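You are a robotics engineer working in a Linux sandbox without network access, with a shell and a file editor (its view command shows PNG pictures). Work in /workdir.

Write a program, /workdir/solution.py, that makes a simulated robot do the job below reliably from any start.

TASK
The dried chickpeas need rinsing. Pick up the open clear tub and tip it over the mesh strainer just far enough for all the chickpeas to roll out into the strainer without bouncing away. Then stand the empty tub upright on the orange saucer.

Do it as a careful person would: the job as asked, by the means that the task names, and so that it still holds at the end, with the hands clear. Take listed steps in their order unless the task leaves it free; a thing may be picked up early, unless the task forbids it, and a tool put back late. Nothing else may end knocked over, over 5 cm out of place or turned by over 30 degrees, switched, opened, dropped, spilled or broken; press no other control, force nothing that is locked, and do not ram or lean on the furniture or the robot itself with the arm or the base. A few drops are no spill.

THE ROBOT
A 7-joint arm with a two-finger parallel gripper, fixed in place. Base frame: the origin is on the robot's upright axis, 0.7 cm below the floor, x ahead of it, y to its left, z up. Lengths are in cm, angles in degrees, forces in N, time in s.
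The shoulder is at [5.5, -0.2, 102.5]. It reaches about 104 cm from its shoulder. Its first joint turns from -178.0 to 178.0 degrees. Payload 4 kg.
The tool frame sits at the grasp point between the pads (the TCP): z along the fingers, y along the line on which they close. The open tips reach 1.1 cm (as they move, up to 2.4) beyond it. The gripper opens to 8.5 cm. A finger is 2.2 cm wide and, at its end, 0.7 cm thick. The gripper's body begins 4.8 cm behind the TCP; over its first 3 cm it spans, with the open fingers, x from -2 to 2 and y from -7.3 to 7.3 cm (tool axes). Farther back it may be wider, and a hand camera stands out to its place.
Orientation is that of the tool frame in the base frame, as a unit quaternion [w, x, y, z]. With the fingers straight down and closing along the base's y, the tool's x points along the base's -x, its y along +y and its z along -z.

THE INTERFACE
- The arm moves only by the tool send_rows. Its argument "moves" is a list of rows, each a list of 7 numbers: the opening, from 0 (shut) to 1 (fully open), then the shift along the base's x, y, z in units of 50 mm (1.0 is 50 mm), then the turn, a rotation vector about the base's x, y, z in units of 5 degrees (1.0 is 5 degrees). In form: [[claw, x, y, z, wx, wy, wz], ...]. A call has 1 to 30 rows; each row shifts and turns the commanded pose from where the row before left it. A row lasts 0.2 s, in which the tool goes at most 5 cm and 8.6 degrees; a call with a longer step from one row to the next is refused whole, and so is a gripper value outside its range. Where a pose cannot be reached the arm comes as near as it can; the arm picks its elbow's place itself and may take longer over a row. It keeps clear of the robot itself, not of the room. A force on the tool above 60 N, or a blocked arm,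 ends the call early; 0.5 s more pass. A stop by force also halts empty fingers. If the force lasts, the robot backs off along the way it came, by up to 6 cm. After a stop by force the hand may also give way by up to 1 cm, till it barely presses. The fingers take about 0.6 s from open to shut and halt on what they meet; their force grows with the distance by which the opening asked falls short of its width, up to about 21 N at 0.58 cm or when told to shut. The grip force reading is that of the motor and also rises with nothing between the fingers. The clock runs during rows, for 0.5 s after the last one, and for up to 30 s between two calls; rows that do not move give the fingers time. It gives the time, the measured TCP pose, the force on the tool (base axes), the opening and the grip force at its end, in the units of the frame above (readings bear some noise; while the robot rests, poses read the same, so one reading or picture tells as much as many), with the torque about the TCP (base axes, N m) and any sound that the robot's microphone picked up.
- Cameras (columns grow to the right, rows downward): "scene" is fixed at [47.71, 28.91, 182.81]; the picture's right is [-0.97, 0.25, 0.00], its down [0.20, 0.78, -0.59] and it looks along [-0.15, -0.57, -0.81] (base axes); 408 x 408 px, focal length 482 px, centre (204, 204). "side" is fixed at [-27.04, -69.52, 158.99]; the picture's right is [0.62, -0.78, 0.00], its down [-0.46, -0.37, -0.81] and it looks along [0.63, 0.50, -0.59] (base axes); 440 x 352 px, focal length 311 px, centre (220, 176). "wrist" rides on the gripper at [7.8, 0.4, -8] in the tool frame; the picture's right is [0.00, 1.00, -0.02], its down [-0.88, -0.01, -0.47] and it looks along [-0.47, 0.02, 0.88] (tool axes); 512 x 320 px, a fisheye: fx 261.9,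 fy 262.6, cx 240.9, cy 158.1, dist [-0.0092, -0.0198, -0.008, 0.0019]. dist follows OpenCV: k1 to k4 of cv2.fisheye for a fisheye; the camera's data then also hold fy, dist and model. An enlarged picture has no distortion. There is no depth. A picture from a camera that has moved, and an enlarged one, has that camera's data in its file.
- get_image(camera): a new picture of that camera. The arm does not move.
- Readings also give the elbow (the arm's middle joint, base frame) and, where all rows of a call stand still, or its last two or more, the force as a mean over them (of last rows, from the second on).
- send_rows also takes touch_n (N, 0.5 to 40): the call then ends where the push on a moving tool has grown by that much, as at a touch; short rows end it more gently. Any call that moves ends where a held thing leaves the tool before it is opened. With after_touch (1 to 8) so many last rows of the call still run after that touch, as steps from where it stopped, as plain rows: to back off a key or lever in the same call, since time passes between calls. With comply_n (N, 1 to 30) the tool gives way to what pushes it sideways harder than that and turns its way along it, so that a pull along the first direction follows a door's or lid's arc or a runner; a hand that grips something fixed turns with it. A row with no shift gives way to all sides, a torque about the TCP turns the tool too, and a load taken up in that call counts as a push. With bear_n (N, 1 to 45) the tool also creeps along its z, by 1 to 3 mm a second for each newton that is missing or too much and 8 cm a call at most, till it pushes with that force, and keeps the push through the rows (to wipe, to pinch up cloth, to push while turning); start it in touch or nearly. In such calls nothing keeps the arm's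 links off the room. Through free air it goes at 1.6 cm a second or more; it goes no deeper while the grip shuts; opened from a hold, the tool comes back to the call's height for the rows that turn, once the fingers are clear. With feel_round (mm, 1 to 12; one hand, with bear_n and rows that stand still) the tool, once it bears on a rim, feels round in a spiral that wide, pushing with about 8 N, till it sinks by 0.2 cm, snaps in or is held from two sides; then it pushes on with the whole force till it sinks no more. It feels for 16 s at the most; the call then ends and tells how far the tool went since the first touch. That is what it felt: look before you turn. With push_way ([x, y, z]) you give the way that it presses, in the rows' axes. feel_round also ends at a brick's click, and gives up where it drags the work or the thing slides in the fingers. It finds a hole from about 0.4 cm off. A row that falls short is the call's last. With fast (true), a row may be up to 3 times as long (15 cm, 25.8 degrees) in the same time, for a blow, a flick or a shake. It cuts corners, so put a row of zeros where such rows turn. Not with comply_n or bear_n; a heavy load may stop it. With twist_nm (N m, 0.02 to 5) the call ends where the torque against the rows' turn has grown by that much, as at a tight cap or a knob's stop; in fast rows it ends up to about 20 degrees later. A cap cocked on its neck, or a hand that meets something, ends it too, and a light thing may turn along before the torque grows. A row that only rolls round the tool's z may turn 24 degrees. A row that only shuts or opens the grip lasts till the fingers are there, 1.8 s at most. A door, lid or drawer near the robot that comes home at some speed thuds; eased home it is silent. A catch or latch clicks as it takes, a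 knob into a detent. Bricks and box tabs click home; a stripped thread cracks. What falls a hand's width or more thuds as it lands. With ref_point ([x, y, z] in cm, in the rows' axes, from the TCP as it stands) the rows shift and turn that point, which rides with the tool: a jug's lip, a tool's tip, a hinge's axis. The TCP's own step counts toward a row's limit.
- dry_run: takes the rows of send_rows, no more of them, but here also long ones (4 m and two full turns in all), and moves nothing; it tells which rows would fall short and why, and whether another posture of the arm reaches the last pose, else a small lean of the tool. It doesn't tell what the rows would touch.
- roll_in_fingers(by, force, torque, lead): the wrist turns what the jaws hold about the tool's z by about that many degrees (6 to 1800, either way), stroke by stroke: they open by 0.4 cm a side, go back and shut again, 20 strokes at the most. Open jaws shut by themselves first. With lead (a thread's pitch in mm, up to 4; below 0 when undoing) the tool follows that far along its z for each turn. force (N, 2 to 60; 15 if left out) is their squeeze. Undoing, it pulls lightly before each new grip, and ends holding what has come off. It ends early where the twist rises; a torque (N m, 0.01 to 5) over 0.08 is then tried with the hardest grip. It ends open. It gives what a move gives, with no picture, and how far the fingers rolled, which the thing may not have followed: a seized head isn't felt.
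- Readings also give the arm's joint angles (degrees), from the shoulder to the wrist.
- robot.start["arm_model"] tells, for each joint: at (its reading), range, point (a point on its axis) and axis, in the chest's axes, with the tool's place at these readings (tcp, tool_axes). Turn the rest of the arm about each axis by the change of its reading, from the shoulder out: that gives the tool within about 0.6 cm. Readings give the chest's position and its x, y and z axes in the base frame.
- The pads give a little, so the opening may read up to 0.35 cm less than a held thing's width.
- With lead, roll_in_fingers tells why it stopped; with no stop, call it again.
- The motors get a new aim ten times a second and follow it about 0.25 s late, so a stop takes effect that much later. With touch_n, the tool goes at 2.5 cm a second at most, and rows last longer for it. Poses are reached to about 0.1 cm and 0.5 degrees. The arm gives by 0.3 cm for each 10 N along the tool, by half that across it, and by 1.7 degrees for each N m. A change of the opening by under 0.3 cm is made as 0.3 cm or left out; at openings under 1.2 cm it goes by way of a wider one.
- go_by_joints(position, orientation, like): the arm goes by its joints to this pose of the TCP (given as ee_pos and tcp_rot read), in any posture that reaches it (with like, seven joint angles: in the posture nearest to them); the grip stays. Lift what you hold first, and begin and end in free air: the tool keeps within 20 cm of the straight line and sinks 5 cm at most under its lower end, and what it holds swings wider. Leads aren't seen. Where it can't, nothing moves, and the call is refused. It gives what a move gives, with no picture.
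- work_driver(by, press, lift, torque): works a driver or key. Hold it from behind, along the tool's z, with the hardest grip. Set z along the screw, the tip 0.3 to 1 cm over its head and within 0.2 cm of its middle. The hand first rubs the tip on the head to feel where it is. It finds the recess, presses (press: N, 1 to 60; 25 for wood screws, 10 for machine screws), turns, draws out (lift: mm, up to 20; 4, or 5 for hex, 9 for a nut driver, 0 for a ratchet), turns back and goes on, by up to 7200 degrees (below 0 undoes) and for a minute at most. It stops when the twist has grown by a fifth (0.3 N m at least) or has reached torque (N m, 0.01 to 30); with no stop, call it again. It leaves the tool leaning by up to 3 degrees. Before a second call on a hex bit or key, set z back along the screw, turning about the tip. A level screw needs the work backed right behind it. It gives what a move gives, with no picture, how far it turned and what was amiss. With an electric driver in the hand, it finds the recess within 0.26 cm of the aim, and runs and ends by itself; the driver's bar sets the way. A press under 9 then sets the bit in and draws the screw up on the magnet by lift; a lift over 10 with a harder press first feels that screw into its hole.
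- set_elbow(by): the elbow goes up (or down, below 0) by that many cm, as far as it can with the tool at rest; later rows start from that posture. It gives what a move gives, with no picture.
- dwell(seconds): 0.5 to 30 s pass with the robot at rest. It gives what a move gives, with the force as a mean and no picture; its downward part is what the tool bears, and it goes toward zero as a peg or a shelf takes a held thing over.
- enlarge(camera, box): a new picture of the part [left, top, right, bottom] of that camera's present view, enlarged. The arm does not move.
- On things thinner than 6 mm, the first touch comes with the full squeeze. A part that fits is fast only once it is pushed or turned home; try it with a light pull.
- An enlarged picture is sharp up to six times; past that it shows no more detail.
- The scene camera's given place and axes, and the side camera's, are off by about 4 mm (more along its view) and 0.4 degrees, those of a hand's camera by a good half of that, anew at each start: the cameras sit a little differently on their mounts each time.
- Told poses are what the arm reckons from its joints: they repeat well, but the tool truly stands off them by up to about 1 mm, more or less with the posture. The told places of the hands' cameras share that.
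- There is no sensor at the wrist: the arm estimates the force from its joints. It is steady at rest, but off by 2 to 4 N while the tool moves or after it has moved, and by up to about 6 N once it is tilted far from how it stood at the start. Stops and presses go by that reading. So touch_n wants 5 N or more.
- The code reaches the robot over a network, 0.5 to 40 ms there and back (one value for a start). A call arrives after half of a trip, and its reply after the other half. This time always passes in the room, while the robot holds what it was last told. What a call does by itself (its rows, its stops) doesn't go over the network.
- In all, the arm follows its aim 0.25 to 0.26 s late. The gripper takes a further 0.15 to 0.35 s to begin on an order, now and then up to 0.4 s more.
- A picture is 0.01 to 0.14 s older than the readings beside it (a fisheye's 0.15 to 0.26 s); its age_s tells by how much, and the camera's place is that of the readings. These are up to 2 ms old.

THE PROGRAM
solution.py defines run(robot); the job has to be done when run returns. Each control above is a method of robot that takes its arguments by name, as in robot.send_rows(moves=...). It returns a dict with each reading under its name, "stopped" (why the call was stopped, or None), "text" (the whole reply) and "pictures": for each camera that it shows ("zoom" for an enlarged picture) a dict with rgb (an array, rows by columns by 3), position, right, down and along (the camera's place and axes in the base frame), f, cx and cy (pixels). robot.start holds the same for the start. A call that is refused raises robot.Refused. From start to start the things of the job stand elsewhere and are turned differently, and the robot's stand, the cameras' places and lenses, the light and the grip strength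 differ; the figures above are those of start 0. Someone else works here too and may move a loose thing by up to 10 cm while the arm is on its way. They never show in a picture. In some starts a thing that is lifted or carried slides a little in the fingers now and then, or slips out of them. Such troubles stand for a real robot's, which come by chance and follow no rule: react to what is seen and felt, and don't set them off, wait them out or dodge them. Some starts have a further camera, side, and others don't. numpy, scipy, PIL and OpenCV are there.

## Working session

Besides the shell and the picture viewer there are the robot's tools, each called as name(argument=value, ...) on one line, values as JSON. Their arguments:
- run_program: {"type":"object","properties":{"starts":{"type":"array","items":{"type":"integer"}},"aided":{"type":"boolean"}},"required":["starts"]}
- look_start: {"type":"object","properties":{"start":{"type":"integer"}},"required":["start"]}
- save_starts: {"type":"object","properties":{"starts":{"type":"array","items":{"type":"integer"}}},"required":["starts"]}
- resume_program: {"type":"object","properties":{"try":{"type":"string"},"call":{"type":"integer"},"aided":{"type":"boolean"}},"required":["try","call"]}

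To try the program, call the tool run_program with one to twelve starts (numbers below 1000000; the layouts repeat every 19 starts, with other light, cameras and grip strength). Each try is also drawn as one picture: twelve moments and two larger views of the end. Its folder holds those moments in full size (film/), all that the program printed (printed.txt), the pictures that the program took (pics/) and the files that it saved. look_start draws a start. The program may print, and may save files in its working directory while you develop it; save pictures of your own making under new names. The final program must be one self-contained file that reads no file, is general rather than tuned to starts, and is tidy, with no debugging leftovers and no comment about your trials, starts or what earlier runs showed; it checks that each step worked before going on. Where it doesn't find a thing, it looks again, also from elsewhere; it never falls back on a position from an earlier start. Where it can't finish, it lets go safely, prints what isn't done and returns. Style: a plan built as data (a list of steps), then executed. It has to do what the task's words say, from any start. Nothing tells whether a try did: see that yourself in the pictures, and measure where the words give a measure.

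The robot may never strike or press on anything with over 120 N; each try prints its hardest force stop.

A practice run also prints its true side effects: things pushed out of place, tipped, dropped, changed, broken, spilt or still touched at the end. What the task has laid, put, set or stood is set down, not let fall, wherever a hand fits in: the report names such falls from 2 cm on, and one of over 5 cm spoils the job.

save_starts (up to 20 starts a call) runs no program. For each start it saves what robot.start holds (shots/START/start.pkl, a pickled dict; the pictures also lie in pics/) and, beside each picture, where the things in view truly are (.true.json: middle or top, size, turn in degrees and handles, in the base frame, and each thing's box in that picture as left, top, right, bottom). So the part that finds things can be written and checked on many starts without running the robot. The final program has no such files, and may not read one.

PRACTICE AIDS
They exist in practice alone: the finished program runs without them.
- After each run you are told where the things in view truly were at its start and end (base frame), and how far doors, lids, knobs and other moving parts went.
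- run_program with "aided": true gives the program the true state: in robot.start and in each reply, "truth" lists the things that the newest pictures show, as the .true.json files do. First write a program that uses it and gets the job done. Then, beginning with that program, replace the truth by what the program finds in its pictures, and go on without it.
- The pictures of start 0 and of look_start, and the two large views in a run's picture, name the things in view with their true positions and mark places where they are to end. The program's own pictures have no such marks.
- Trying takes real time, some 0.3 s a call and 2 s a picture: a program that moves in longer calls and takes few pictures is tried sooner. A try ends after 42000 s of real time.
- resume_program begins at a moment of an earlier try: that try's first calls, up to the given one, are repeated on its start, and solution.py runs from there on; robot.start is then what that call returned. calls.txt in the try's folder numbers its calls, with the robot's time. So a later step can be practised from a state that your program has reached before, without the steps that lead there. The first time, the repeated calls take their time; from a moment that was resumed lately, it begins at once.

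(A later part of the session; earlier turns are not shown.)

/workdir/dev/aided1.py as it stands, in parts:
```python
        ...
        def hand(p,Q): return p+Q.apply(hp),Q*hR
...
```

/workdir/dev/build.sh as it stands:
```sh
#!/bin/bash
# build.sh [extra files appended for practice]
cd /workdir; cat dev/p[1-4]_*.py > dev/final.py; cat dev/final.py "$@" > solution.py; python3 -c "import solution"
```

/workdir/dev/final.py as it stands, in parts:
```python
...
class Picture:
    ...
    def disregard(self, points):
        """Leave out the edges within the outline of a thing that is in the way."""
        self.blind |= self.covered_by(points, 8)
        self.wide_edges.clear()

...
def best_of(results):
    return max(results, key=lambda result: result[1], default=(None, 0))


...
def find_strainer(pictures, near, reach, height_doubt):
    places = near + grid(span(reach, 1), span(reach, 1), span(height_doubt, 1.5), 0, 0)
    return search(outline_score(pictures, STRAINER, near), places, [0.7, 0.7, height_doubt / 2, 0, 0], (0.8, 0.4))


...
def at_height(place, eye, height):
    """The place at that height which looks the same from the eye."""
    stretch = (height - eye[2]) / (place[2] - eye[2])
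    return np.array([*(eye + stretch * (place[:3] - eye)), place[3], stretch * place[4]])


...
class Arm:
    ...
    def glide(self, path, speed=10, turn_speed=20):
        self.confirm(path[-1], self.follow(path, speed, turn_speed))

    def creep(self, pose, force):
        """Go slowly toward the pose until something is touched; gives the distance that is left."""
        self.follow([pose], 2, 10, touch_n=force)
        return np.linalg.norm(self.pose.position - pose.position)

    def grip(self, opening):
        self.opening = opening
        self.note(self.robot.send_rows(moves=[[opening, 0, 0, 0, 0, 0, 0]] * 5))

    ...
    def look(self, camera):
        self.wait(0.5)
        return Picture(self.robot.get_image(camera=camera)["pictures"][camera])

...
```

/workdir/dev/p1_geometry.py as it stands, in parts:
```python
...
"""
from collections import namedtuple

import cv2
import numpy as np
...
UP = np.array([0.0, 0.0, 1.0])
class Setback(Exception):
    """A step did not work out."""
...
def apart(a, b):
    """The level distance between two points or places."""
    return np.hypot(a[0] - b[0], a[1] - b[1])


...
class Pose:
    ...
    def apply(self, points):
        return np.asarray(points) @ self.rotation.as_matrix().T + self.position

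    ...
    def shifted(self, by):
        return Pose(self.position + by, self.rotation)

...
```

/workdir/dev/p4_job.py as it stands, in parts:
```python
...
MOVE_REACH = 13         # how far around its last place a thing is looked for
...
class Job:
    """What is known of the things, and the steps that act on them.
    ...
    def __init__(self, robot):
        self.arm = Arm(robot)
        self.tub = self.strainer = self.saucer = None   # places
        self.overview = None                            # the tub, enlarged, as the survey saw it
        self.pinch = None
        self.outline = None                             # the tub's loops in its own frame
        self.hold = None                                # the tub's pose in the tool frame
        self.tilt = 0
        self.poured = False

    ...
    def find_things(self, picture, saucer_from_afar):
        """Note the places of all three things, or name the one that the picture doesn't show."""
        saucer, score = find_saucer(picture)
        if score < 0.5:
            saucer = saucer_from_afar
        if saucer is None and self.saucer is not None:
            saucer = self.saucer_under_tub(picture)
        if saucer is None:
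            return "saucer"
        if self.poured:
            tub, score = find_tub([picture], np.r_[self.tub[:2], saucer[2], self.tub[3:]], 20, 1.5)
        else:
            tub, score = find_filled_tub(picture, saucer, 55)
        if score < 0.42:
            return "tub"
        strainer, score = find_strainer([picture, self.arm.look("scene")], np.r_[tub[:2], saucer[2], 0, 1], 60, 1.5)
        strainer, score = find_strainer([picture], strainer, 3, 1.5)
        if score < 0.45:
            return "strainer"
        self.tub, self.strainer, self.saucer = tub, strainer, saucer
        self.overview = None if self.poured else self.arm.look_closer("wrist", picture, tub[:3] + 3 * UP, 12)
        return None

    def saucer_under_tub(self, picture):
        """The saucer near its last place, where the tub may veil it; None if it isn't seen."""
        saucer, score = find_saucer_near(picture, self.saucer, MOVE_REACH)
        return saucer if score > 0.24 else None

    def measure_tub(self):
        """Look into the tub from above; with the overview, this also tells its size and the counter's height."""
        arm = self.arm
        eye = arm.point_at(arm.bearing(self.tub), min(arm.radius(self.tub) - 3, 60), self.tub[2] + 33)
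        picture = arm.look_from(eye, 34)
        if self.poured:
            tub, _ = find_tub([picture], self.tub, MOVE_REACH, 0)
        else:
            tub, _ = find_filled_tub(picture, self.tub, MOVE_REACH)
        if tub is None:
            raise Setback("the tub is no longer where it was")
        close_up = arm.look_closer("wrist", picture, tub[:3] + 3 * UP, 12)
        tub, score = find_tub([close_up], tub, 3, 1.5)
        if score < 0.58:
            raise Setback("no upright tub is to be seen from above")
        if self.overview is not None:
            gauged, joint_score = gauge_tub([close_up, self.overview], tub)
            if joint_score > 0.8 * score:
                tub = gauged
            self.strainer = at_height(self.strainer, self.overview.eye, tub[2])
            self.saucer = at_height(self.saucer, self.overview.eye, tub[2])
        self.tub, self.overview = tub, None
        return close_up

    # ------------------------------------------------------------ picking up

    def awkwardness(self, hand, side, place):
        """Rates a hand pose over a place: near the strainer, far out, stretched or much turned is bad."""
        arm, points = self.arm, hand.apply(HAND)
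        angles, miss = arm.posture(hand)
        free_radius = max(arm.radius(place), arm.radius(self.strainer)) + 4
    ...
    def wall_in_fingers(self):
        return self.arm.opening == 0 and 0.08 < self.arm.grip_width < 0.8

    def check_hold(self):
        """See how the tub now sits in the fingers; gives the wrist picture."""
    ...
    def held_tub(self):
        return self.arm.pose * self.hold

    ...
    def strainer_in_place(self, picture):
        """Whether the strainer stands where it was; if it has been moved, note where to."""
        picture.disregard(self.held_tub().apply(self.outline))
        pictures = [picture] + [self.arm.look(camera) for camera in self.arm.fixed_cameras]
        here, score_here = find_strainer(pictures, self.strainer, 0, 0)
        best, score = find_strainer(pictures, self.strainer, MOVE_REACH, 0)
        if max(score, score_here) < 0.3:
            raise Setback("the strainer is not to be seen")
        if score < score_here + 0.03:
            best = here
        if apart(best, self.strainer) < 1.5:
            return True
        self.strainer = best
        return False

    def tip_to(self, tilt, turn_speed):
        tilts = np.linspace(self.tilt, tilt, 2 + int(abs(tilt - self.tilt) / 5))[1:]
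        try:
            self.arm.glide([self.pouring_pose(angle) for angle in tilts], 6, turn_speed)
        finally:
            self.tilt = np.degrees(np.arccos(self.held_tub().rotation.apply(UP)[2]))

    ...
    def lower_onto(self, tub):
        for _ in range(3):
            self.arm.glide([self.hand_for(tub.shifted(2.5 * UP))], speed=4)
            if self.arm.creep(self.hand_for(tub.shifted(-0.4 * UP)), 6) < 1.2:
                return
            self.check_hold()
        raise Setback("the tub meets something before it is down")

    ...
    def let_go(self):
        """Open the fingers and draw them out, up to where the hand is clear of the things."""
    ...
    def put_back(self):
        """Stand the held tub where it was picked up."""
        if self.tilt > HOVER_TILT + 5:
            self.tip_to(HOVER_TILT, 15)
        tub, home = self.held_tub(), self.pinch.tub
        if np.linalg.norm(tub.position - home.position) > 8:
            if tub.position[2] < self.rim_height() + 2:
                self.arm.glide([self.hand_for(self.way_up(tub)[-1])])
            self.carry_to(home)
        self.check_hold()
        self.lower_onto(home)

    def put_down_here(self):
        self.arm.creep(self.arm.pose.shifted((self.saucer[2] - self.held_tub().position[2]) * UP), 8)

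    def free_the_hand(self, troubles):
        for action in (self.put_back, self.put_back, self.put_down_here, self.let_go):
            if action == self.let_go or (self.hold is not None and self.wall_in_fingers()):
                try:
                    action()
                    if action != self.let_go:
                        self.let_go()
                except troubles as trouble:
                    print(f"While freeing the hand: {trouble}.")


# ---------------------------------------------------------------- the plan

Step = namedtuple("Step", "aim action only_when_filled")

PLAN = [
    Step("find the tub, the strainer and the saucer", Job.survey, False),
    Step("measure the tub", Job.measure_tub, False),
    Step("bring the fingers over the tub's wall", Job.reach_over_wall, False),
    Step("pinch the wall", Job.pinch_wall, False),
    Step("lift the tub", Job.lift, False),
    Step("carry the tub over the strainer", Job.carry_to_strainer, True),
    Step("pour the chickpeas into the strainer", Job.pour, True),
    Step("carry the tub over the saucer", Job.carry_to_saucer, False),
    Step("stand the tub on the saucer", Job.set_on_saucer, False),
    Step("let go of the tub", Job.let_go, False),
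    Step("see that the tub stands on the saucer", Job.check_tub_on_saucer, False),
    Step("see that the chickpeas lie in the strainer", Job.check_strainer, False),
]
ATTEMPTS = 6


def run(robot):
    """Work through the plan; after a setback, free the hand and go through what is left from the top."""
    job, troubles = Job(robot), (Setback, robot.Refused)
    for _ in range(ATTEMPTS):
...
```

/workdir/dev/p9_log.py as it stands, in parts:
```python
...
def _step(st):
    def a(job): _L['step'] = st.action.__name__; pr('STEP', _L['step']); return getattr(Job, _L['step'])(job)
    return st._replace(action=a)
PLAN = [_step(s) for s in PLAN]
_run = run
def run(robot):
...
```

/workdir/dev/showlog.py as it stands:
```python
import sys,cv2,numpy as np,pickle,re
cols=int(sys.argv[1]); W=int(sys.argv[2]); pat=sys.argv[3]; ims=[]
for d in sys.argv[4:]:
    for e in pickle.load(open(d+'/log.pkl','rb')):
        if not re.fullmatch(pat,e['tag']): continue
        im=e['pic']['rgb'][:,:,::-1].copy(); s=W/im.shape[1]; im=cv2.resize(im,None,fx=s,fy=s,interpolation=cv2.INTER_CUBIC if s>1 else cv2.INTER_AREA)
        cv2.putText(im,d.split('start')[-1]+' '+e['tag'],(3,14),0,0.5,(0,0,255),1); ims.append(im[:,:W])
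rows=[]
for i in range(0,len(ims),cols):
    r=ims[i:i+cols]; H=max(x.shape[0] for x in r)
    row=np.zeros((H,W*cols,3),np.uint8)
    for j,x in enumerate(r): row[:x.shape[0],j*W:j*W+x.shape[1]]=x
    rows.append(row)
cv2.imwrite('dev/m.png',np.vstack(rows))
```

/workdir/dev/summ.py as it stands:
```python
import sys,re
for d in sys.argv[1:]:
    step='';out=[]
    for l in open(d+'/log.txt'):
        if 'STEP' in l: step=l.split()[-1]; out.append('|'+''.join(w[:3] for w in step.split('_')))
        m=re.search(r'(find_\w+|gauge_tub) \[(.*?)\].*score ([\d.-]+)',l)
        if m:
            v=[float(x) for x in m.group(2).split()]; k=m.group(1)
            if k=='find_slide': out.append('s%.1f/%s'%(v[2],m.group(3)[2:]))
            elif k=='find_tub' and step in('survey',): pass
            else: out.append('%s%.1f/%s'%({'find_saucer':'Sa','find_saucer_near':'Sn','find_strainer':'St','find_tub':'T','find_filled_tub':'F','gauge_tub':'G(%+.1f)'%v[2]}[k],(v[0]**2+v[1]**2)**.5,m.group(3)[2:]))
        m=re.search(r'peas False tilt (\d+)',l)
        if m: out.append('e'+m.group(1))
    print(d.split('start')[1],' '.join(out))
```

View /workdir/dev/m.png

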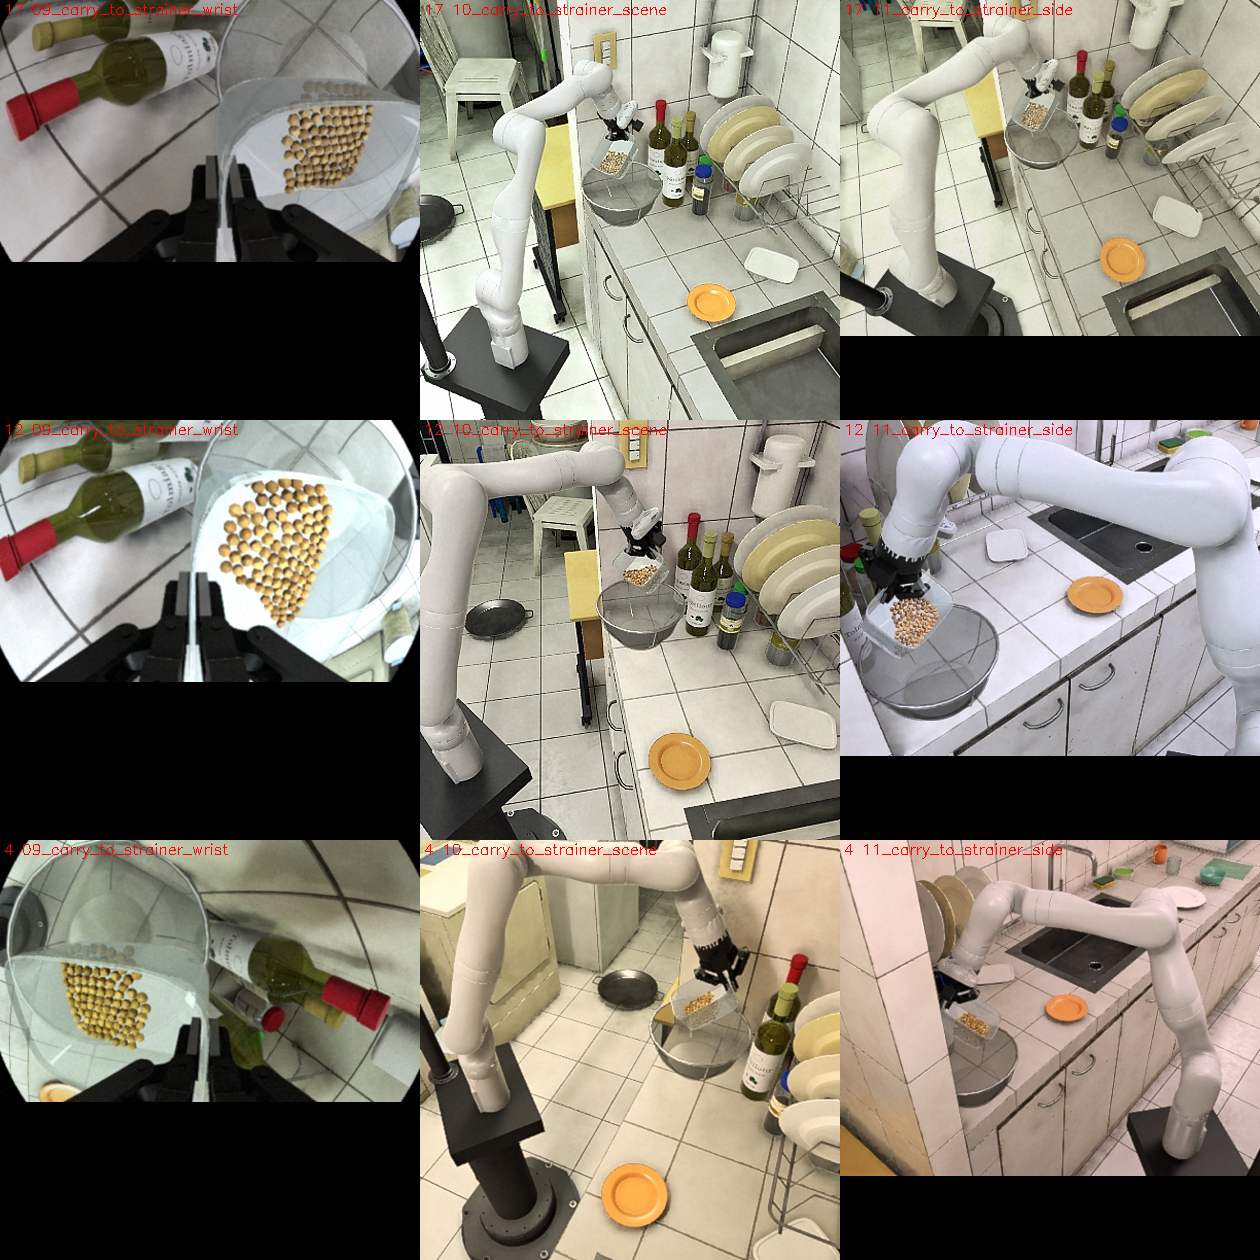

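```bash
cd /workdir && python3 - <<'E'
def sub(f,a,b):
    s=open(f).read(); assert s.count(a)==1,(a,s.count(a)); open(f,'w').write(s.replace(a,b))
def cut(f,a,b,new):
    s=open(f).read(); i=s.index(a); j=s.index(b,i) if b else len(s); open(f,'w').write(s[:i]+new+s[j:])
J='dev/p4_job.py'
sub('dev/p1_geometry.py','from collections import namedtuple\n','from collections import namedtuple\nfrom itertools import dropwhile\n')
sub(J,'''        self.pinch = None
''','''        self.fixed_views = {}                           # each fixed camera's picture from the survey
        self.fixed_eyes = {}                            # where each must be for it to agree with the wrist's
        self.pinch = None
''')
sub(J,'''        strainer, score = find_strainer([picture, self.arm.look("scene")], np.r_[tub[:2], saucer[2], 0, 1], 60, 1.5)
''','''        self.fixed_views = {camera: self.arm.look(camera) for camera in self.arm.fixed_cameras}
        strainer, _ = find_strainer([picture, self.fixed_views["scene"]], np.r_[tub[:2], saucer[2], 0, 1], 60, 1.5)
''')
sub(J,'''        return saucer if score > 0.24 else None
''','''        return saucer if score > (0.14 if apart(saucer, self.saucer) < 1.5 else 0.24) else None
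''')
sub(J,'''            self.saucer = at_height(self.saucer, self.overview.eye, tub[2])
        self.tub, self.overview = tub, None
        return close_up
''','''            self.saucer = at_height(self.saucer, self.overview.eye, tub[2])
            self.align_fixed_cameras()
        self.tub, self.overview = tub, None
        return close_up

    def align_fixed_cameras(self):
        for camera, picture in self.fixed_views.items():
            seen, score = find_strainer([picture], self.strainer, 2, 0)
            self.fixed_eyes[camera] = picture.eye + (self.strainer - seen)[:3] * (score > 0.36)
''')
cut(J,'''        picture.disregard(self.held_tub()''','''    def tip_to(''','''        picture.disregard(self.held_tub().apply(self.outline))
        pictures = [picture]
        for camera, eye in self.fixed_eyes.items():
            pictures.append(self.arm.look(camera))
            pictures[-1].eye = eye
        here, score_here = find_strainer(pictures, self.strainer, 0, 0)
        strainer, score = best_of([(here, score_here + 0.03), find_strainer(pictures, self.strainer, MOVE_REACH, 0)])
        if apart(strainer, self.strainer) < 1.5:
            return True
        if score < 0.3:
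            raise Setback("the strainer is not to be seen")
        self.strainer = strainer
        return False

''')
cut(J,'''        self.lower_onto(home)
''',None,'''        self.lower_onto(home)
        self.let_go()

    def put_down_here(self):
        self.arm.creep(self.arm.pose.shifted((self.saucer[2] - self.held_tub().position[2]) * UP), 8)

    # ------------------------------------------------------------ working through steps

    def unpoured(self):
        return not self.poured

    def carrying(self):
        return self.hold is not None and self.wall_in_fingers()

    def carry_out(self, step):
        """Take a step, if it is needed; gives whether it worked out."""
        try:
            if step.needed(self):
                step.action(self)
        except (Setback, self.arm.robot.Refused) as trouble:
            print(f"Could not {step.aim}: {trouble}.")
            return False
        return True


# ---------------------------------------------------------------- the plan

Step = namedtuple("Step", "aim action needed", defaults=[lambda job: True])

PLAN = [
    Step("find the tub, the strainer and the saucer", Job.survey),
    Step("measure the tub", Job.measure_tub),
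    Step("bring the fingers over the tub's wall", Job.reach_over_wall),
    Step("pinch the wall", Job.pinch_wall),
    Step("lift the tub", Job.lift),
    Step("carry the tub over the strainer", Job.carry_to_strainer, Job.unpoured),
    Step("pour the chickpeas into the strainer", Job.pour, Job.unpoured),
    Step("carry the tub over the saucer", Job.carry_to_saucer),
    Step("stand the tub on the saucer", Job.set_on_saucer),
    Step("let go of the tub", Job.let_go),
    Step("see that the tub stands on the saucer", Job.check_tub_on_saucer),
    Step("see that the chickpeas lie in the strainer", Job.check_strainer),
]
RECOVERY = [
    Step("put the tub back", Job.put_back, Job.carrying),
    Step("put the tub back at the second go", Job.put_back, Job.carrying),
    Step("put the tub down where it is", Job.put_down_here, Job.carrying),
    Step("free the hand", Job.let_go),
]
ATTEMPTS = 6


def run(robot):
    """Work through the plan; after a setback, free the hand and go through the plan again from the top."""
    job = Job(robot)
    for _ in range(ATTEMPTS):
        undone = list(dropwhile(job.carry_out, PLAN))
        if not undone:
            print("Done: the tub is emptied and stands on the saucer.")
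            return
        for step in RECOVERY:
            job.carry_out(step)
    print("Not done: " + "; ".join(step.aim for step in undone if step.needed(job)) + ".")
''')
sub('dev/p9_log.py','PLAN = [_step(s) for s in PLAN]\n','PLAN = [_step(s) for s in PLAN]; RECOVERY = [_step(s) for s in RECOVERY]\n')
E
cat > dev/x2.py <<'E'

# ---- forced setbacks, chosen by the start's tub place (practice only)
_once = set()
def _first(k):
    if k in _once: return False
    _once.add(k); print('FORCED', k); return True
def _after(name, f):
    g = getattr(Job, name)
    def h(job, *a):
        r = g(job, *a); f(job); return r
    setattr(Job, name, h)
def _fail(k):
    def f(job):
        if _first(k): raise Setback('forced ' + k)
    return f
def _drop(k, cond=lambda job: True):
    def f(job):
        if job.hold is not None and cond(job) and _first(k): job.arm.grip(.35); job.arm.glide([job.arm.pose.shifted(2 * UP)]); job.arm.grip(0); job.check_hold()
    return f
def _fool(k, thing, d):
    def f(job):
        if _first(k): getattr(job, thing)[:2] += d
    return f
_run2 = run
def run(robot):
    x = [t for t in robot.start['truth'] if t['name'] == 'food tub'][0]['centre'][0]
    if abs(x - 44.5) < .15: _after('carry_to_strainer', _fail('hover')); _after('check_tub_on_saucer', _fail('final'))       # 0
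    if abs(x - 54.9) < .15: _after('check_hold', _drop('drop low')); _after('pour', _fool('saucer', 'saucer', [-6, -7]))      # 1
    if abs(x - 51.8) < .15: _after('lift', _fool('strainer', 'strainer', [-8, -4])); _after('check_hold', _drop('drop empty', lambda j: j.poured and j.tilt == 0 and j.arm.pose.position[2] < 100))  # 3
    if abs(x - 41.5) < .15: _after('tip_to', lambda j: j.tilt > 93 and _fail('mid pour')(j)); _after('carry_to_saucer', _fail('over saucer'))   # 4
    if abs(x - 59.6) < .15: _after('measure_tub', _fool('tub', 'tub', [-6, -3])); _after('reach_over_wall', lambda j: _first('pinch off') and setattr(j, 'pinch', j.pinch._replace(hand=j.pinch.hand.shifted(j.pinch.tub.rotation.apply([4, 0, 0])))))  # 5
    _run2(robot)
E
dev/build.sh dev/p9_log.py dev/x2.py
```

```text
(no output)
```

run_program(starts=[19,20,22,23,24], aided=true)

```text
start 19: the program ran to its end; ended at 286 s after 186 calls; force stops 0; side effects: none; picture: runs/013_start19/film.png
truly, at the start (base frame, cm): food tub middle [44.5, -34.5, 90.0], turned 144.0 degrees; mesh strainer middle [57.1, -16.8, 93.0], turned -34.0 degrees; saucer middle [16.8, -47.5, 87.7], turned -153.0 degrees; melamine plate middle [58.1, -59.3, 118.6], turned -50.0 degrees; bottom light switch middle [67.5, -9.6, 136.6], turned to 20.0 degrees (shut 0.0, open 20.0); melamine plate middle [65.0, -53.8, 119.4], turned -48.0 degrees; middle light switch middle [67.5, -9.6, 139.0], turned to 20.0 degrees (shut 0.0, open 20.0); melamine plate middle [68.4, -51.2, 120.2], turned -49.0 degrees; melamine plate middle [51.2, -65.0, 118.6], turned -50.0 degrees; wine bottle middle [67.3, -34.0, 103.6], turned -22.0 degrees; peppercorn jar middle [66.0, -43.7, 95.9], turned -53.0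 degrees
truly, at the end (base frame, cm): food tub middle [17.0, -47.4, 91.7], turned 165.0 degrees; mesh strainer middle [57.1, -16.8, 93.0], turned -34.0 degrees; saucer middle [16.7, -47.5, 87.7], turned -153.0 degrees; bottom light switch middle [67.5, -9.6, 136.6], turned to 20.0 degrees (shut 0.0, open 20.0); middle light switch middle [67.5, -9.6, 139.0], turned to 20.0 degrees (shut 0.0, open 20.0); wine bottle middle [67.3, -34.0, 103.6], turned -22.0 degrees; wine bottle middle [75.2, -24.7, 103.6], turned -98.0 degrees; melamine plate middle [68.4, -51.2, 120.2], turned -49.0 degrees; melamine plate middle [65.0, -53.8, 119.4], turned -48.0 degrees; peppercorn jar middle [66.0, -43.7, 95.9], turned -53.0 degrees; melamine plate middle [58.1, -59.3, 118.6], turned -50.0 degrees
truly, parts that move: bottom light switch turns from 0 (shut) to 20 (open) degrees: 20 at the start, 20 to 20 on the way, 20 at the end; middle light switch turns from 0 (shut) to 20 (open) degrees: 20 at the start, 20 to 20 on the way, 20 at the end
FORCED hover
Could not carry the tub over the strainer: forced hover.
FORCED final
Could not see that the tub stands on the saucer: forced final.
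Done: the tub is emptied and stands on the saucer.

start 20: the program ran to its end; ended at 177 s after 122 calls; force stops 0; side effects: none; picture: runs/013_start20/film.png
truly, at the start (base frame, cm): food tub middle [54.9, -19.1, 88.4], turned -38.0 degrees; mesh strainer middle [67.7, -4.2, 91.4], turned -31.0 degrees; saucer middle [50.9, -36.8, 86.2], turned 127.0 degrees
truly, at the end (base frame, cm): food tub middle [50.6, -36.9, 90.2], turned 76.0 degrees; mesh strainer middle [67.7, -4.2, 91.4], turned -31.0 degrees; saucer middle [50.9, -36.7, 86.2], turned 127.0 degrees; bottom light switch middle [76.5, 4.2, 135.0], turned to 20.0 degrees (shut 0.0, open 20.0); middle light switch middle [76.5, 4.2, 137.4], turned to 20.0 degrees (shut 0.0, open 20.0); top light switch middle [76.5, 4.2, 139.8], turned to 20.0 degrees (shut 0.0, open 20.0); wine bottle middle [80.4, -18.4, 102.0], turned -103.0 degrees
truly, parts that move: bottom light switch turns from 0 (shut) to 20 (open) degrees: 20 at the start, 20 to 20 on the way, 20 at the end; middle light switch turns from 0 (shut) to 20 (open) degrees: 20 at the start, 20 to 20 on the way, 20 at the end; top light switch turns from 0 (shut) to 20 (open) degrees: 20 at the start, 20 to 20 on the way, 20 at the end
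FORCED drop low
Could not lift the tub: the tub has slipped out of the fingers.
FORCED saucer
Done: the tub is emptied and stands on the saucer.

start 22: the program ran to its end; ended at 198 s after 137 calls; force stops 0; side effects: none; picture: runs/013_start22/film.png
truly, at the start (base frame, cm): food tub middle [51.8, -24.6, 89.3], turned -120.0 degrees; mesh strainer middle [67.6, -4.8, 92.3], turned -47.0 degrees; saucer middle [47.7, -47.9, 87.0], turned 117.0 degrees
truly, at the end (base frame, cm): food tub middle [47.9, -47.8, 91.0], turned 165.0 degrees; mesh strainer middle [67.6, -4.8, 92.3], turned -47.0 degrees; saucer middle [47.6, -47.8, 87.0], turned 119.0 degrees; bottom light switch middle [75.7, 5.5, 135.8], turned to 20.0 degrees (shut 0.0, open 20.0); middle light switch middle [75.7, 5.5, 138.2], turned to 20.0 degrees (shut 0.0, open 20.0); top light switch middle [75.7, 5.5, 140.6], turned to 20.0 degrees (shut 0.0, open 20.0); wine bottle middle [81.6, -18.9, 102.9], turned -68.0 degrees
truly, parts that move: bottom light switch turns from 0 (shut) to 20 (open) degrees: 20 at the start, 20 to 20 on the way, 20 at the end; middle light switch turns from 0 (shut) to 20 (open) degrees: 20 at the start, 20 to 20 on the way, 20 at the end; top light switch turns from 0 (shut) to 20 (open) degrees: 20 at the start, 20 to 20 on the way, 20 at the end
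FORCED strainer
FORCED drop empty
Could not carry the tub over the saucer: the tub has slipped out of the fingers.
REFUSED survey go_by_joints it found no way there; nothing moved
Done: the tub is emptied and stands on the saucer.

start 23: the program ran to its end; ended at 286 s after 186 calls; force stops 0; side effects: none; picture: runs/013_start23/film.png
truly, at the start (base frame, cm): food tub middle [41.5, -35.6, 88.6], turned 33.0 degrees; mesh strainer middle [59.8, -21.9, 91.6], turned -44.0 degrees; saucer middle [26.6, -49.3, 86.4], turned 153.0 degrees; bottom light switch middle [68.7, -14.5, 135.2], turned to 20.0 degrees (shut 0.0, open 20.0); middle light switch middle [68.7, -14.5, 137.6], turned to 20.0 degrees (shut 0.0, open 20.0); top light switch middle [68.7, -14.5, 140.0], turned to 20.0 degrees (shut 0.0, open 20.0)
truly, at the end (base frame, cm): food tub middle [26.8, -49.2, 90.4], turned -15.0 degrees; mesh strainer middle [59.8, -21.9, 91.6], turned -44.0 degrees; saucer middle [26.6, -49.3, 86.4], turned 152.0 degrees; bottom light switch middle [68.7, -14.5, 135.2], turned to 20.0 degrees (shut 0.0, open 20.0); middle light switch middle [68.7, -14.5, 137.6], turned to 20.0 degrees (shut 0.0, open 20.0); top light switch middle [68.7, -14.5, 140.0], turned to 20.0 degrees (shut 0.0, open 20.0); wine bottle middle [67.9, -38.1, 102.3], turned -78.0 degrees; wine bottle middle [77.6, -30.8, 102.3], turned -100.0 degrees; peppercorn jar middle [65.0, -49.1, 94.5], turned -51.0 degrees
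truly, parts that move: bottom light switch turns from 0 (shut) to 20 (open) degrees: 20 at the start, 20 to 20 on the way, 20 at the end; middle light switch turns from 0 (shut) to 20 (open) degrees: 20 at the start, 20 to 20 on the way, 20 at the end; top light switch turns from 0 (shut) to 20 (open) degrees: 20 at the start, 20 to 20 on the way, 20 at the end
FORCED mid pour
Could not pour the chickpeas into the strainer: forced mid pour.
FORCED over saucer
Could not carry the tub over the saucer: forced over saucer.
Done: the tub is emptied and stands on the saucer.

start 24: the program ran to its end; ended at 202 s after 129 calls; force stops 0; side effects: none; picture: runs/013_start24/film.png
truly, at the start (base frame, cm): food tub middle [59.6, -35.8, 90.2], turned 160.0 degrees; mesh strainer middle [68.2, -11.9, 93.2], turned -55.0 degrees; saucer middle [43.7, -56.0, 87.9], turned -121.0 degrees; bottom light switch middle [77.3, -3.8, 136.8], turned to 20.0 degrees (shut 0.0, open 20.0); middle light switch middle [77.3, -3.8, 139.2], turned to 20.0 degrees (shut 0.0, open 20.0); top light switch middle [77.3, -3.8, 141.6], turned to 20.0 degrees (shut 0.0, open 20.0)
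truly, at the end (base frame, cm): food tub middle [43.8, -56.1, 91.9], turned 165.0 degrees; mesh strainer middle [68.2, -11.9, 93.2], turned -55.0 degrees; saucer middle [43.7, -56.1, 87.9], turned -122.0 degrees; bottom light switch middle [77.3, -3.8, 136.8], turned to 20.0 degrees (shut 0.0, open 20.0); middle light switch middle [77.3, -3.8, 139.2], turned to 20.0 degrees (shut 0.0, open 20.0); top light switch middle [77.3, -3.8, 141.6], turned to 20.0 degrees (shut 0.0, open 20.0); wine bottle middle [77.8, -29.3, 103.8], turned -101.0 degrees
truly, parts that move: bottom light switch turns from 0 (shut) to 20 (open) degrees: 20 at the start, 20 to 20 on the way, 20 at the end; middle light switch turns from 0 (shut) to 20 (open) degrees: 20 at the start, 20 to 20 on the way, 20 at the end; top light switch turns from 0 (shut) to 20 (open) degrees: 20 at the start, 20 to 20 on the way, 20 at the end
FORCED tub
Could not bring the fingers over the tub's wall: the tub is no longer where it was.
REFUSED survey go_by_joints it found no way there; nothing moved
FORCED pinch off
Could not pinch the wall: the fingers did not close on the tub's wall.
Done: the tub is emptied and stands on the saucer.
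```

```bash
cd /workdir && python3 dev/summ.py runs/013_*; grep -n "" runs/013_start19/log.txt | tail -62 | cut -c1-170 | head -50
```

```text
19 |sur Sa0.7/77 Sa0.5/49 F0.2/51 St0.4/52 St0.1/53 |meatub T0.3/57 F0.3/57 T0.2/81 G(-0.1)0.2/81 St0.4/51 St0.3/60 |reaovewal T0.1/60 |pinwal |lif s0.2/54 s-0.0/55 |cartostr s0.1/49 St0.1/44 St0.1/44 |putbac s0.1/56 s0.3/54 |letgo |sur Sa0.7/77 Sa0.5/51 F0.1/52 St0.3/55 St0.2/55 |meatub T0.1/61 F0.1/61 T0.1/76 G(-0.3)0.1/76 St0.3/56 St0.3/60 |reaovewal T0.1/62 |pinwal |lif s-0.1/54 s-0.2/55 |cartostr s-0.3/49 St0.1/45 St0.2/45 |pou s-0.2/53 e104 s-0.2/53 e35 |cartosau s-0.2/56 s-0.2/57 Sn0.1/41 |setonsau |letgo |chetubonsau T0.1/76 T0.1/90 Sn0.2/34 |letgo |sur Sa135.0/26 Sa51.1/22 Sa13.4/15 Sn0.6/27 St0.3/42 St11.3/35 Sa134.6/26 Sa55.2/21 Sa6.5/17 Sn0.2/31 St0.4/54 St0.6/48 |meatub T0.2/62 T0.2/77 |reaovewal T0.1/64 |pinwal |lif s0.0/60 s0.1/56 |cartosau s0.0/55 s0.0/58 Sn0.1/43 |setonsau |letgo |chetubonsau T0.1/75 T0.2/89 Sn0.4/39 |chestr St0.2/57
20 |sur Sa0.3/81 Sa0.5/79 F0.1/58 St0.2/72 St0.5/69 |meatub T0.2/59 F0.2/59 T0.4/87 G(-0.1)0.3/87 St0.1/76 St1.1/56 |reaovewal T0.1/61 |pinwal |lif s-0.1/59 |letgo |sur Sa0.3/81 Sa0.5/80 F0.3/60 St0.3/72 St0.4/69 |meatub T0.2/59 F0.2/59 T0.3/81 G(-0.2)0.3/83 St0.2/76 St1.2/55 |reaovewal T0.3/60 |pinwal |lif s-0.1/55 s-0.2/56 |cartostr s0.6/54 St0.4/45 St0.4/45 |pou s0.4/53 e107 s0.5/64 e35 |cartosau s0.7/63 s0.5/66 Sn0.3/53 s0.6/65 Sn0.3/43 |setonsau |letgo |chetubonsau T0.3/78 T0.4/92 Sn0.5/36 |chestr St0.3/66
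22 |sur Sa0.9/74 Sa0.3/77 F0.2/70 St0.3/72 St0.1/76 |meatub T0.2/70 F0.2/70 T0.1/87 G(-0.3)0.1/86 St0.6/69 St0.4/62 |reaovewal T0.1/62 |pinwal |lif s-0.4/61 s-0.1/58 |cartostr s-0.2/51 St3.6/17 St0.2/48 s-0.3/54 St0.1/49 St0.2/49 |pou s-0.4/53 e107 s-0.1/61 e35 |cartosau s-0.3/57 s-0.4/66 |letgo |sur Sa48.1/33 Sa110.4/35 Sa39.8/17 Sn0.2/39 St0.3/60 St0.3/55 |meatub T0.2/78 T0.2/92 |reaovewal T0.1/69 |pinwal |lif s-0.2/65 s-0.2/58 |cartosau s-0.1/58 s-0.2/65 Sn0.4/49 |setonsau |letgo |chetubonsau T0.2/75 T0.2/92 Sn0.4/44 |chestr St0.2/69
23 |sur Sa0.9/76 Sa0.4/73 F0.1/64 St0.2/64 St0.5/72 |meatub T0.2/63 F0.2/63 T0.4/87 G(+0.1)0.4/86 St1.5/55 St0.2/34 |reaovewal T0.5/58 |pinwal |lif s-0.2/60 s-0.6/60 |cartostr s-0.2/54 St0.2/44 St0.2/44 |pou s-0.0/57 |putbac s-0.2/56 s-0.2/57 |letgo |sur Sa1.0/75 Sa0.4/73 F0.4/64 St0.2/64 St0.5/71 |meatub T0.5/68 F0.5/68 T0.4/80 G(-0.0)0.5/78 St1.4/55 St0.1/34 |reaovewal T0.4/63 |pinwal |lif s-0.5/59 s-0.4/59 |cartostr s-0.6/52 St0.2/42 St0.2/42 |pou s-0.5/56 e107 s-0.5/58 e35 |cartosau s-0.5/59 s-0.4/66 Sn0.2/45 |putbac s-0.5/66 s-0.5/65 |letgo |sur Sa1.0/75 Sa0.4/71 St0.2/61 St0.5/68 |meatub T0.4/77 T0.4/92 |reaovewal T0.3/73 |pinwal |lif s-0.2/66 s-0.2/66 |cartosau s-0.2/61 s-0.2/66 Sn0.2/47 |setonsau |letgo |chetubonsau T0.2/74 T0.4/92 Sn0.6/37 |chestr St0.3/65
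24 |sur Sa0.5/78 Sa0.4/74 F3.2/68 St0.2/55 St0.1/67 |meatub T0.4/62 F0.4/62 T0.3/84 G(-0.3)0.3/81 St0.2/45 St0.6/47 |reaovewal T12.4/37 |letgo |sur Sa0.4/78 Sa0.4/75 F3.6/63 St0.3/56 St0.1/66 |meatub T0.4/63 F0.4/63 T0.3/83 G(-0.0)0.3/79 St0.5/48 St0.4/48 |reaovewal T0.2/64 |pinwal |letgo |sur Sa0.4/78 Sa0.5/74 F3.4/68 St0.6/56 St0.3/68 |meatub T0.4/62 F0.4/62 T0.3/84 G(-0.2)0.3/80 St0.3/47 St0.5/48 |reaovewal T0.2/63 |pinwal |lif s0.4/58 s0.4/54 |cartostr s0.6/54 St0.1/41 St0.2/41 |pou s0.6/56 e104 s1.1/62 e35 |cartosau s1.9/59 s1.9/67 Sn0.4/54 |setonsau |letgo |chetubonsau T0.3/70 T0.3/90 Sn0.3/45 |chestr St0.4/62
122: 208.7    find_tub [-0.04  0.13 -0.17 -0.32  1.01] score 0.90 0.6s
123: 208.7    find_saucer_near [-0.08  0.22 -0.23  0.    1.  ] score 0.34 0.1s
124: 208.7 STEP let_go
125: 211.7     send [15.46, -42.77, 109.27] [-79, -5, -1, 112, -1, 38, 2] [-1.8, -1.5, 2.0] 8.5   
126: 211.7 STEP survey
127: 212.7    find_saucer [102.22  88.14  10.97   0.     1.  ] score 0.26 0.1s
128: 213.9    find_saucer [-21.52 -46.32 -62.04   0.     1.  ] score 0.22 0.0s
129: 215.2     go_b [14.82, -39.72, 120.26] [-78, -16, 0, 105, -1, 49, 1] [-1.6, -1.4, 0.8] 8.5   
130: 216.2    find_saucer [ 12.18   5.62 -81.53   0.     1.  ] score 0.15 0.0s
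131: 216.2    find_saucer_near [-0.38  0.49 -0.23  0.    1.  ] score 0.27 0.1s
132: 216.2    find_tub [ 0.1   0.15 -1.29 -0.81  1.01] score 0.66 2.1s
133: 220.7    find_strainer [-0.31 -0.02  0.07  0.    1.  ] score 0.42 1.5s
134: 220.7    find_strainer [ 10.59   3.86 -10.6    0.     1.  ] score 0.35 0.2s
135: 223.5    find_saucer [101.93  87.89  11.15   0.     1.  ] score 0.26 0.1s
136: 224.7    find_saucer [-23.89 -49.81 -66.78   0.     1.  ] score 0.21 0.0s
137: 226.1     go_b [24.86, -36.17, 120.24] [-65, -16, -2, 105, -1, 48, 2] [-0.2, -2.2, 1.9] 8.5   
138: 227.1    find_saucer [ -6.23  -1.69 -78.17   0.     1.  ] score 0.17 0.0s
139: 227.1    find_saucer_near [-0.01  0.23 -0.23  0.    1.  ] score 0.31 0.1s
140: 227.1    find_tub [  9.83  -9.82   0.96 -35.24   1.01] score 0.52 2.1s
141: 231.5    find_strainer [-0.33 -0.15  0.2   0.    1.  ] score 0.54 1.5s
142: 231.5    find_strainer [-0.58 -0.12  0.54  0.    1.  ] score 0.48 0.2s
143: 231.5 STEP measure_tub
144: 235.3     go_b [24.79, -52.78, 111.28] [-67, 11, 5, 92, -2, 43, 2] [0.1, -0.8, 0.3] 8.5   
145: 236.3    find_tub [ 0.01  0.17  0.29 -1.65  1.01] score 0.62 0.7s
146: 236.3    find_tub [-0.07  0.16  0.2  -0.66  1.01] score 0.77 0.6s
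147: 236.3 STEP reach_over_wall
148: 240.3     go_b [10.23, -45.34, 107.6] [-87, 18, 2, 79, -6, 81, -16] [0.7, -2.0, 2.9] 8.5   
149: 241.7     send [9.25, -45.19, 100.84] [-88, 20, 3, 89, -8, 70, -12] [0.2, -0.8, 1.3] 8.5   
150: 242.7    find_tub [ 0.07  0.04  0.2  -0.18  1.01] score 0.64 0.4s
151: 242.7 STEP pinch_wall
152: 245.3     send [9.29, -45.16, 100.9] [-88, 20, 3, 89, -8, 70, -12] [0.3, -0.9, 1.2] 3.0   
153: 246.2     send [9.76, -45.36, 98.81] [-87, 21, 3, 91, -8, 66, -12] [-1.0, -1.2, 4.1] 3.0   
154: 249.8     send [10.32, -45.48, 92.97] [-86, 25, 3, 97, -8, 56, -12] [-0.9, -2.1, 1.5] 3.0   
155: 251.9     send [10.32, -45.48, 93.0] [-86, 25, 3, 97, -9, 56, -11] [-0.7, -2.0, 1.9] 0.39   
156: 251.9 STEP lift
157: 253.8     send [10.35, -45.58, 97.42] [-87, 23, 2, 92, -7, 64, -13] [-0.5, -1.2, 0.1] 0.39   
158: 254.9    find_slide [0.24 0.13 0.02] [-0.13 -0.38 -0.37] score 0.60 err [ 0.08  0.13 -0.2 ] tilt 1
159: 257.6     send [10.35, -44.72, 109.33] [-86, 17, 3, 78, -7, 83, -15] [-0.9, -2.0, 0.0] 0.39   
160: 258.6    find_slide [0.14 0.14 0.12] [ 0.21 -0.71  0.02] score 0.56 err [-0.01  0.12 -0.22] tilt 0
161: 258.6 STEP carry_to_saucer
162: 260.0     go_b [10.16, -44.83, 109.37] [-86, 17, 4, 78, -6, 83, -15] [1.0, -2.0, -0.8] 0.39   
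163: 261.0    find_slide [0.21 0.12 0.04] [-0.1  -0.65 -0.12] score 0.55 err [ 0.05  0.11 -0.18] tilt 1
164: 263.5     send [10.24, -45.34, 97.04] [-87, 22, 2, 94, -7, 62, -12] [0.7, -1.3, 0.8] 0.39   
165: 264.6    find_slide [0.26 0.14 0.02] [-0.04 -0.45 -0.31] score 0.58 err [ 0.12  0.11 -0.25] tilt 1
166: 264.6    find_saucer_near [-0.01  0.1  -0.23  0.    1.  ] score 0.43 0.1s
167: 264.6 STEP set_on_saucer
168: 266.4     send [10.33, -45.46, 94.93] [-87, 24, 2, 95, -8, 59, -12] [0.4, -1.2, 1.3] 0.39   
169: 268.5     send [10.34, -45.48, 92.98] [-87, 25, 2, 97, -8, 56, -11] [1.6, -3.3, -0.1] 0.39 stopped in row 8: the force on the tool changed by as much as was asked; t
170: 268.5 STEP let_go
171: 270.6     send [10.34, -45.48, 92.99] [-87, 25, 2, 97, -8, 56, -11] [1.5, -3.3, -0.3] 3.0   
```

```bash
cd /workdir && sed -n 1,18p runs/013_start24/log.txt; python3 dev/showlog.py 2 640 '01_survey_wrist' runs/013_start{19,24} runs/012_start{25,2}
```

```text
   0.0 STEP survey
   1.0    find_saucer [-0.38 -0.28  0.34  0.    1.  ] score 0.78 0.1s
  10.2     go_b [40.5, -21.82, 121.0] [-30, -16, 1, 104, 2, 50, -3] [0.2, -1.6, 1.1] 8.51   
  11.2    find_saucer [0.26 0.36 0.1  0.   1.  ] score 0.74 0.1s
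  11.2    find_tub [ 2.8  -1.61 -4.34  0.64  1.  ] score 0.68 0.4s
  11.2    find_tub [41.81 -8.94 -4.21  1.37  1.  ] score 0.40 0.3s
  11.2    find_tub [ 31.06 -23.78  -1.51  73.7    1.  ] score 0.36 0.3s
  11.2    find_filled_tub [ 2.8  -1.61 -4.34  0.64  1.  ] score 0.68 1.1s
  14.4    find_strainer [ 0.18 -0.11 -0.21  0.    1.  ] score 0.55 1.5s
  14.4    find_strainer [0.03 0.04 0.05 0.   1.  ] score 0.67 0.2s
  14.4 STEP measure_tub
  18.2     go_b [54.91, -31.7, 104.44] [-33, 17, 0, 97, 1, 32, -1] [-1.4, -0.2, 0.3] 8.51   
  19.2    find_tub [ 0.24  0.36 -0.79  1.45  1.  ] score 0.62 0.5s
  19.2    find_filled_tub [ 0.24  0.36 -0.79  1.45  1.  ] score 0.62 0.5s
  19.2    find_tub [ 0.25  0.21 -0.31  0.18  1.  ] score 0.84 0.6s
  19.2    gauge_tub [ 0.25  0.23 -0.27  0.51  1.  ] score 0.81 0.4s
  19.2    find_strainer [ 0.1  -0.19 -0.27  0.    1.01] score 0.45 0.2s
  19.2    find_strainer [ 0.54 -0.2  -0.27  0.    1.01] score 0.47 0.3s
```

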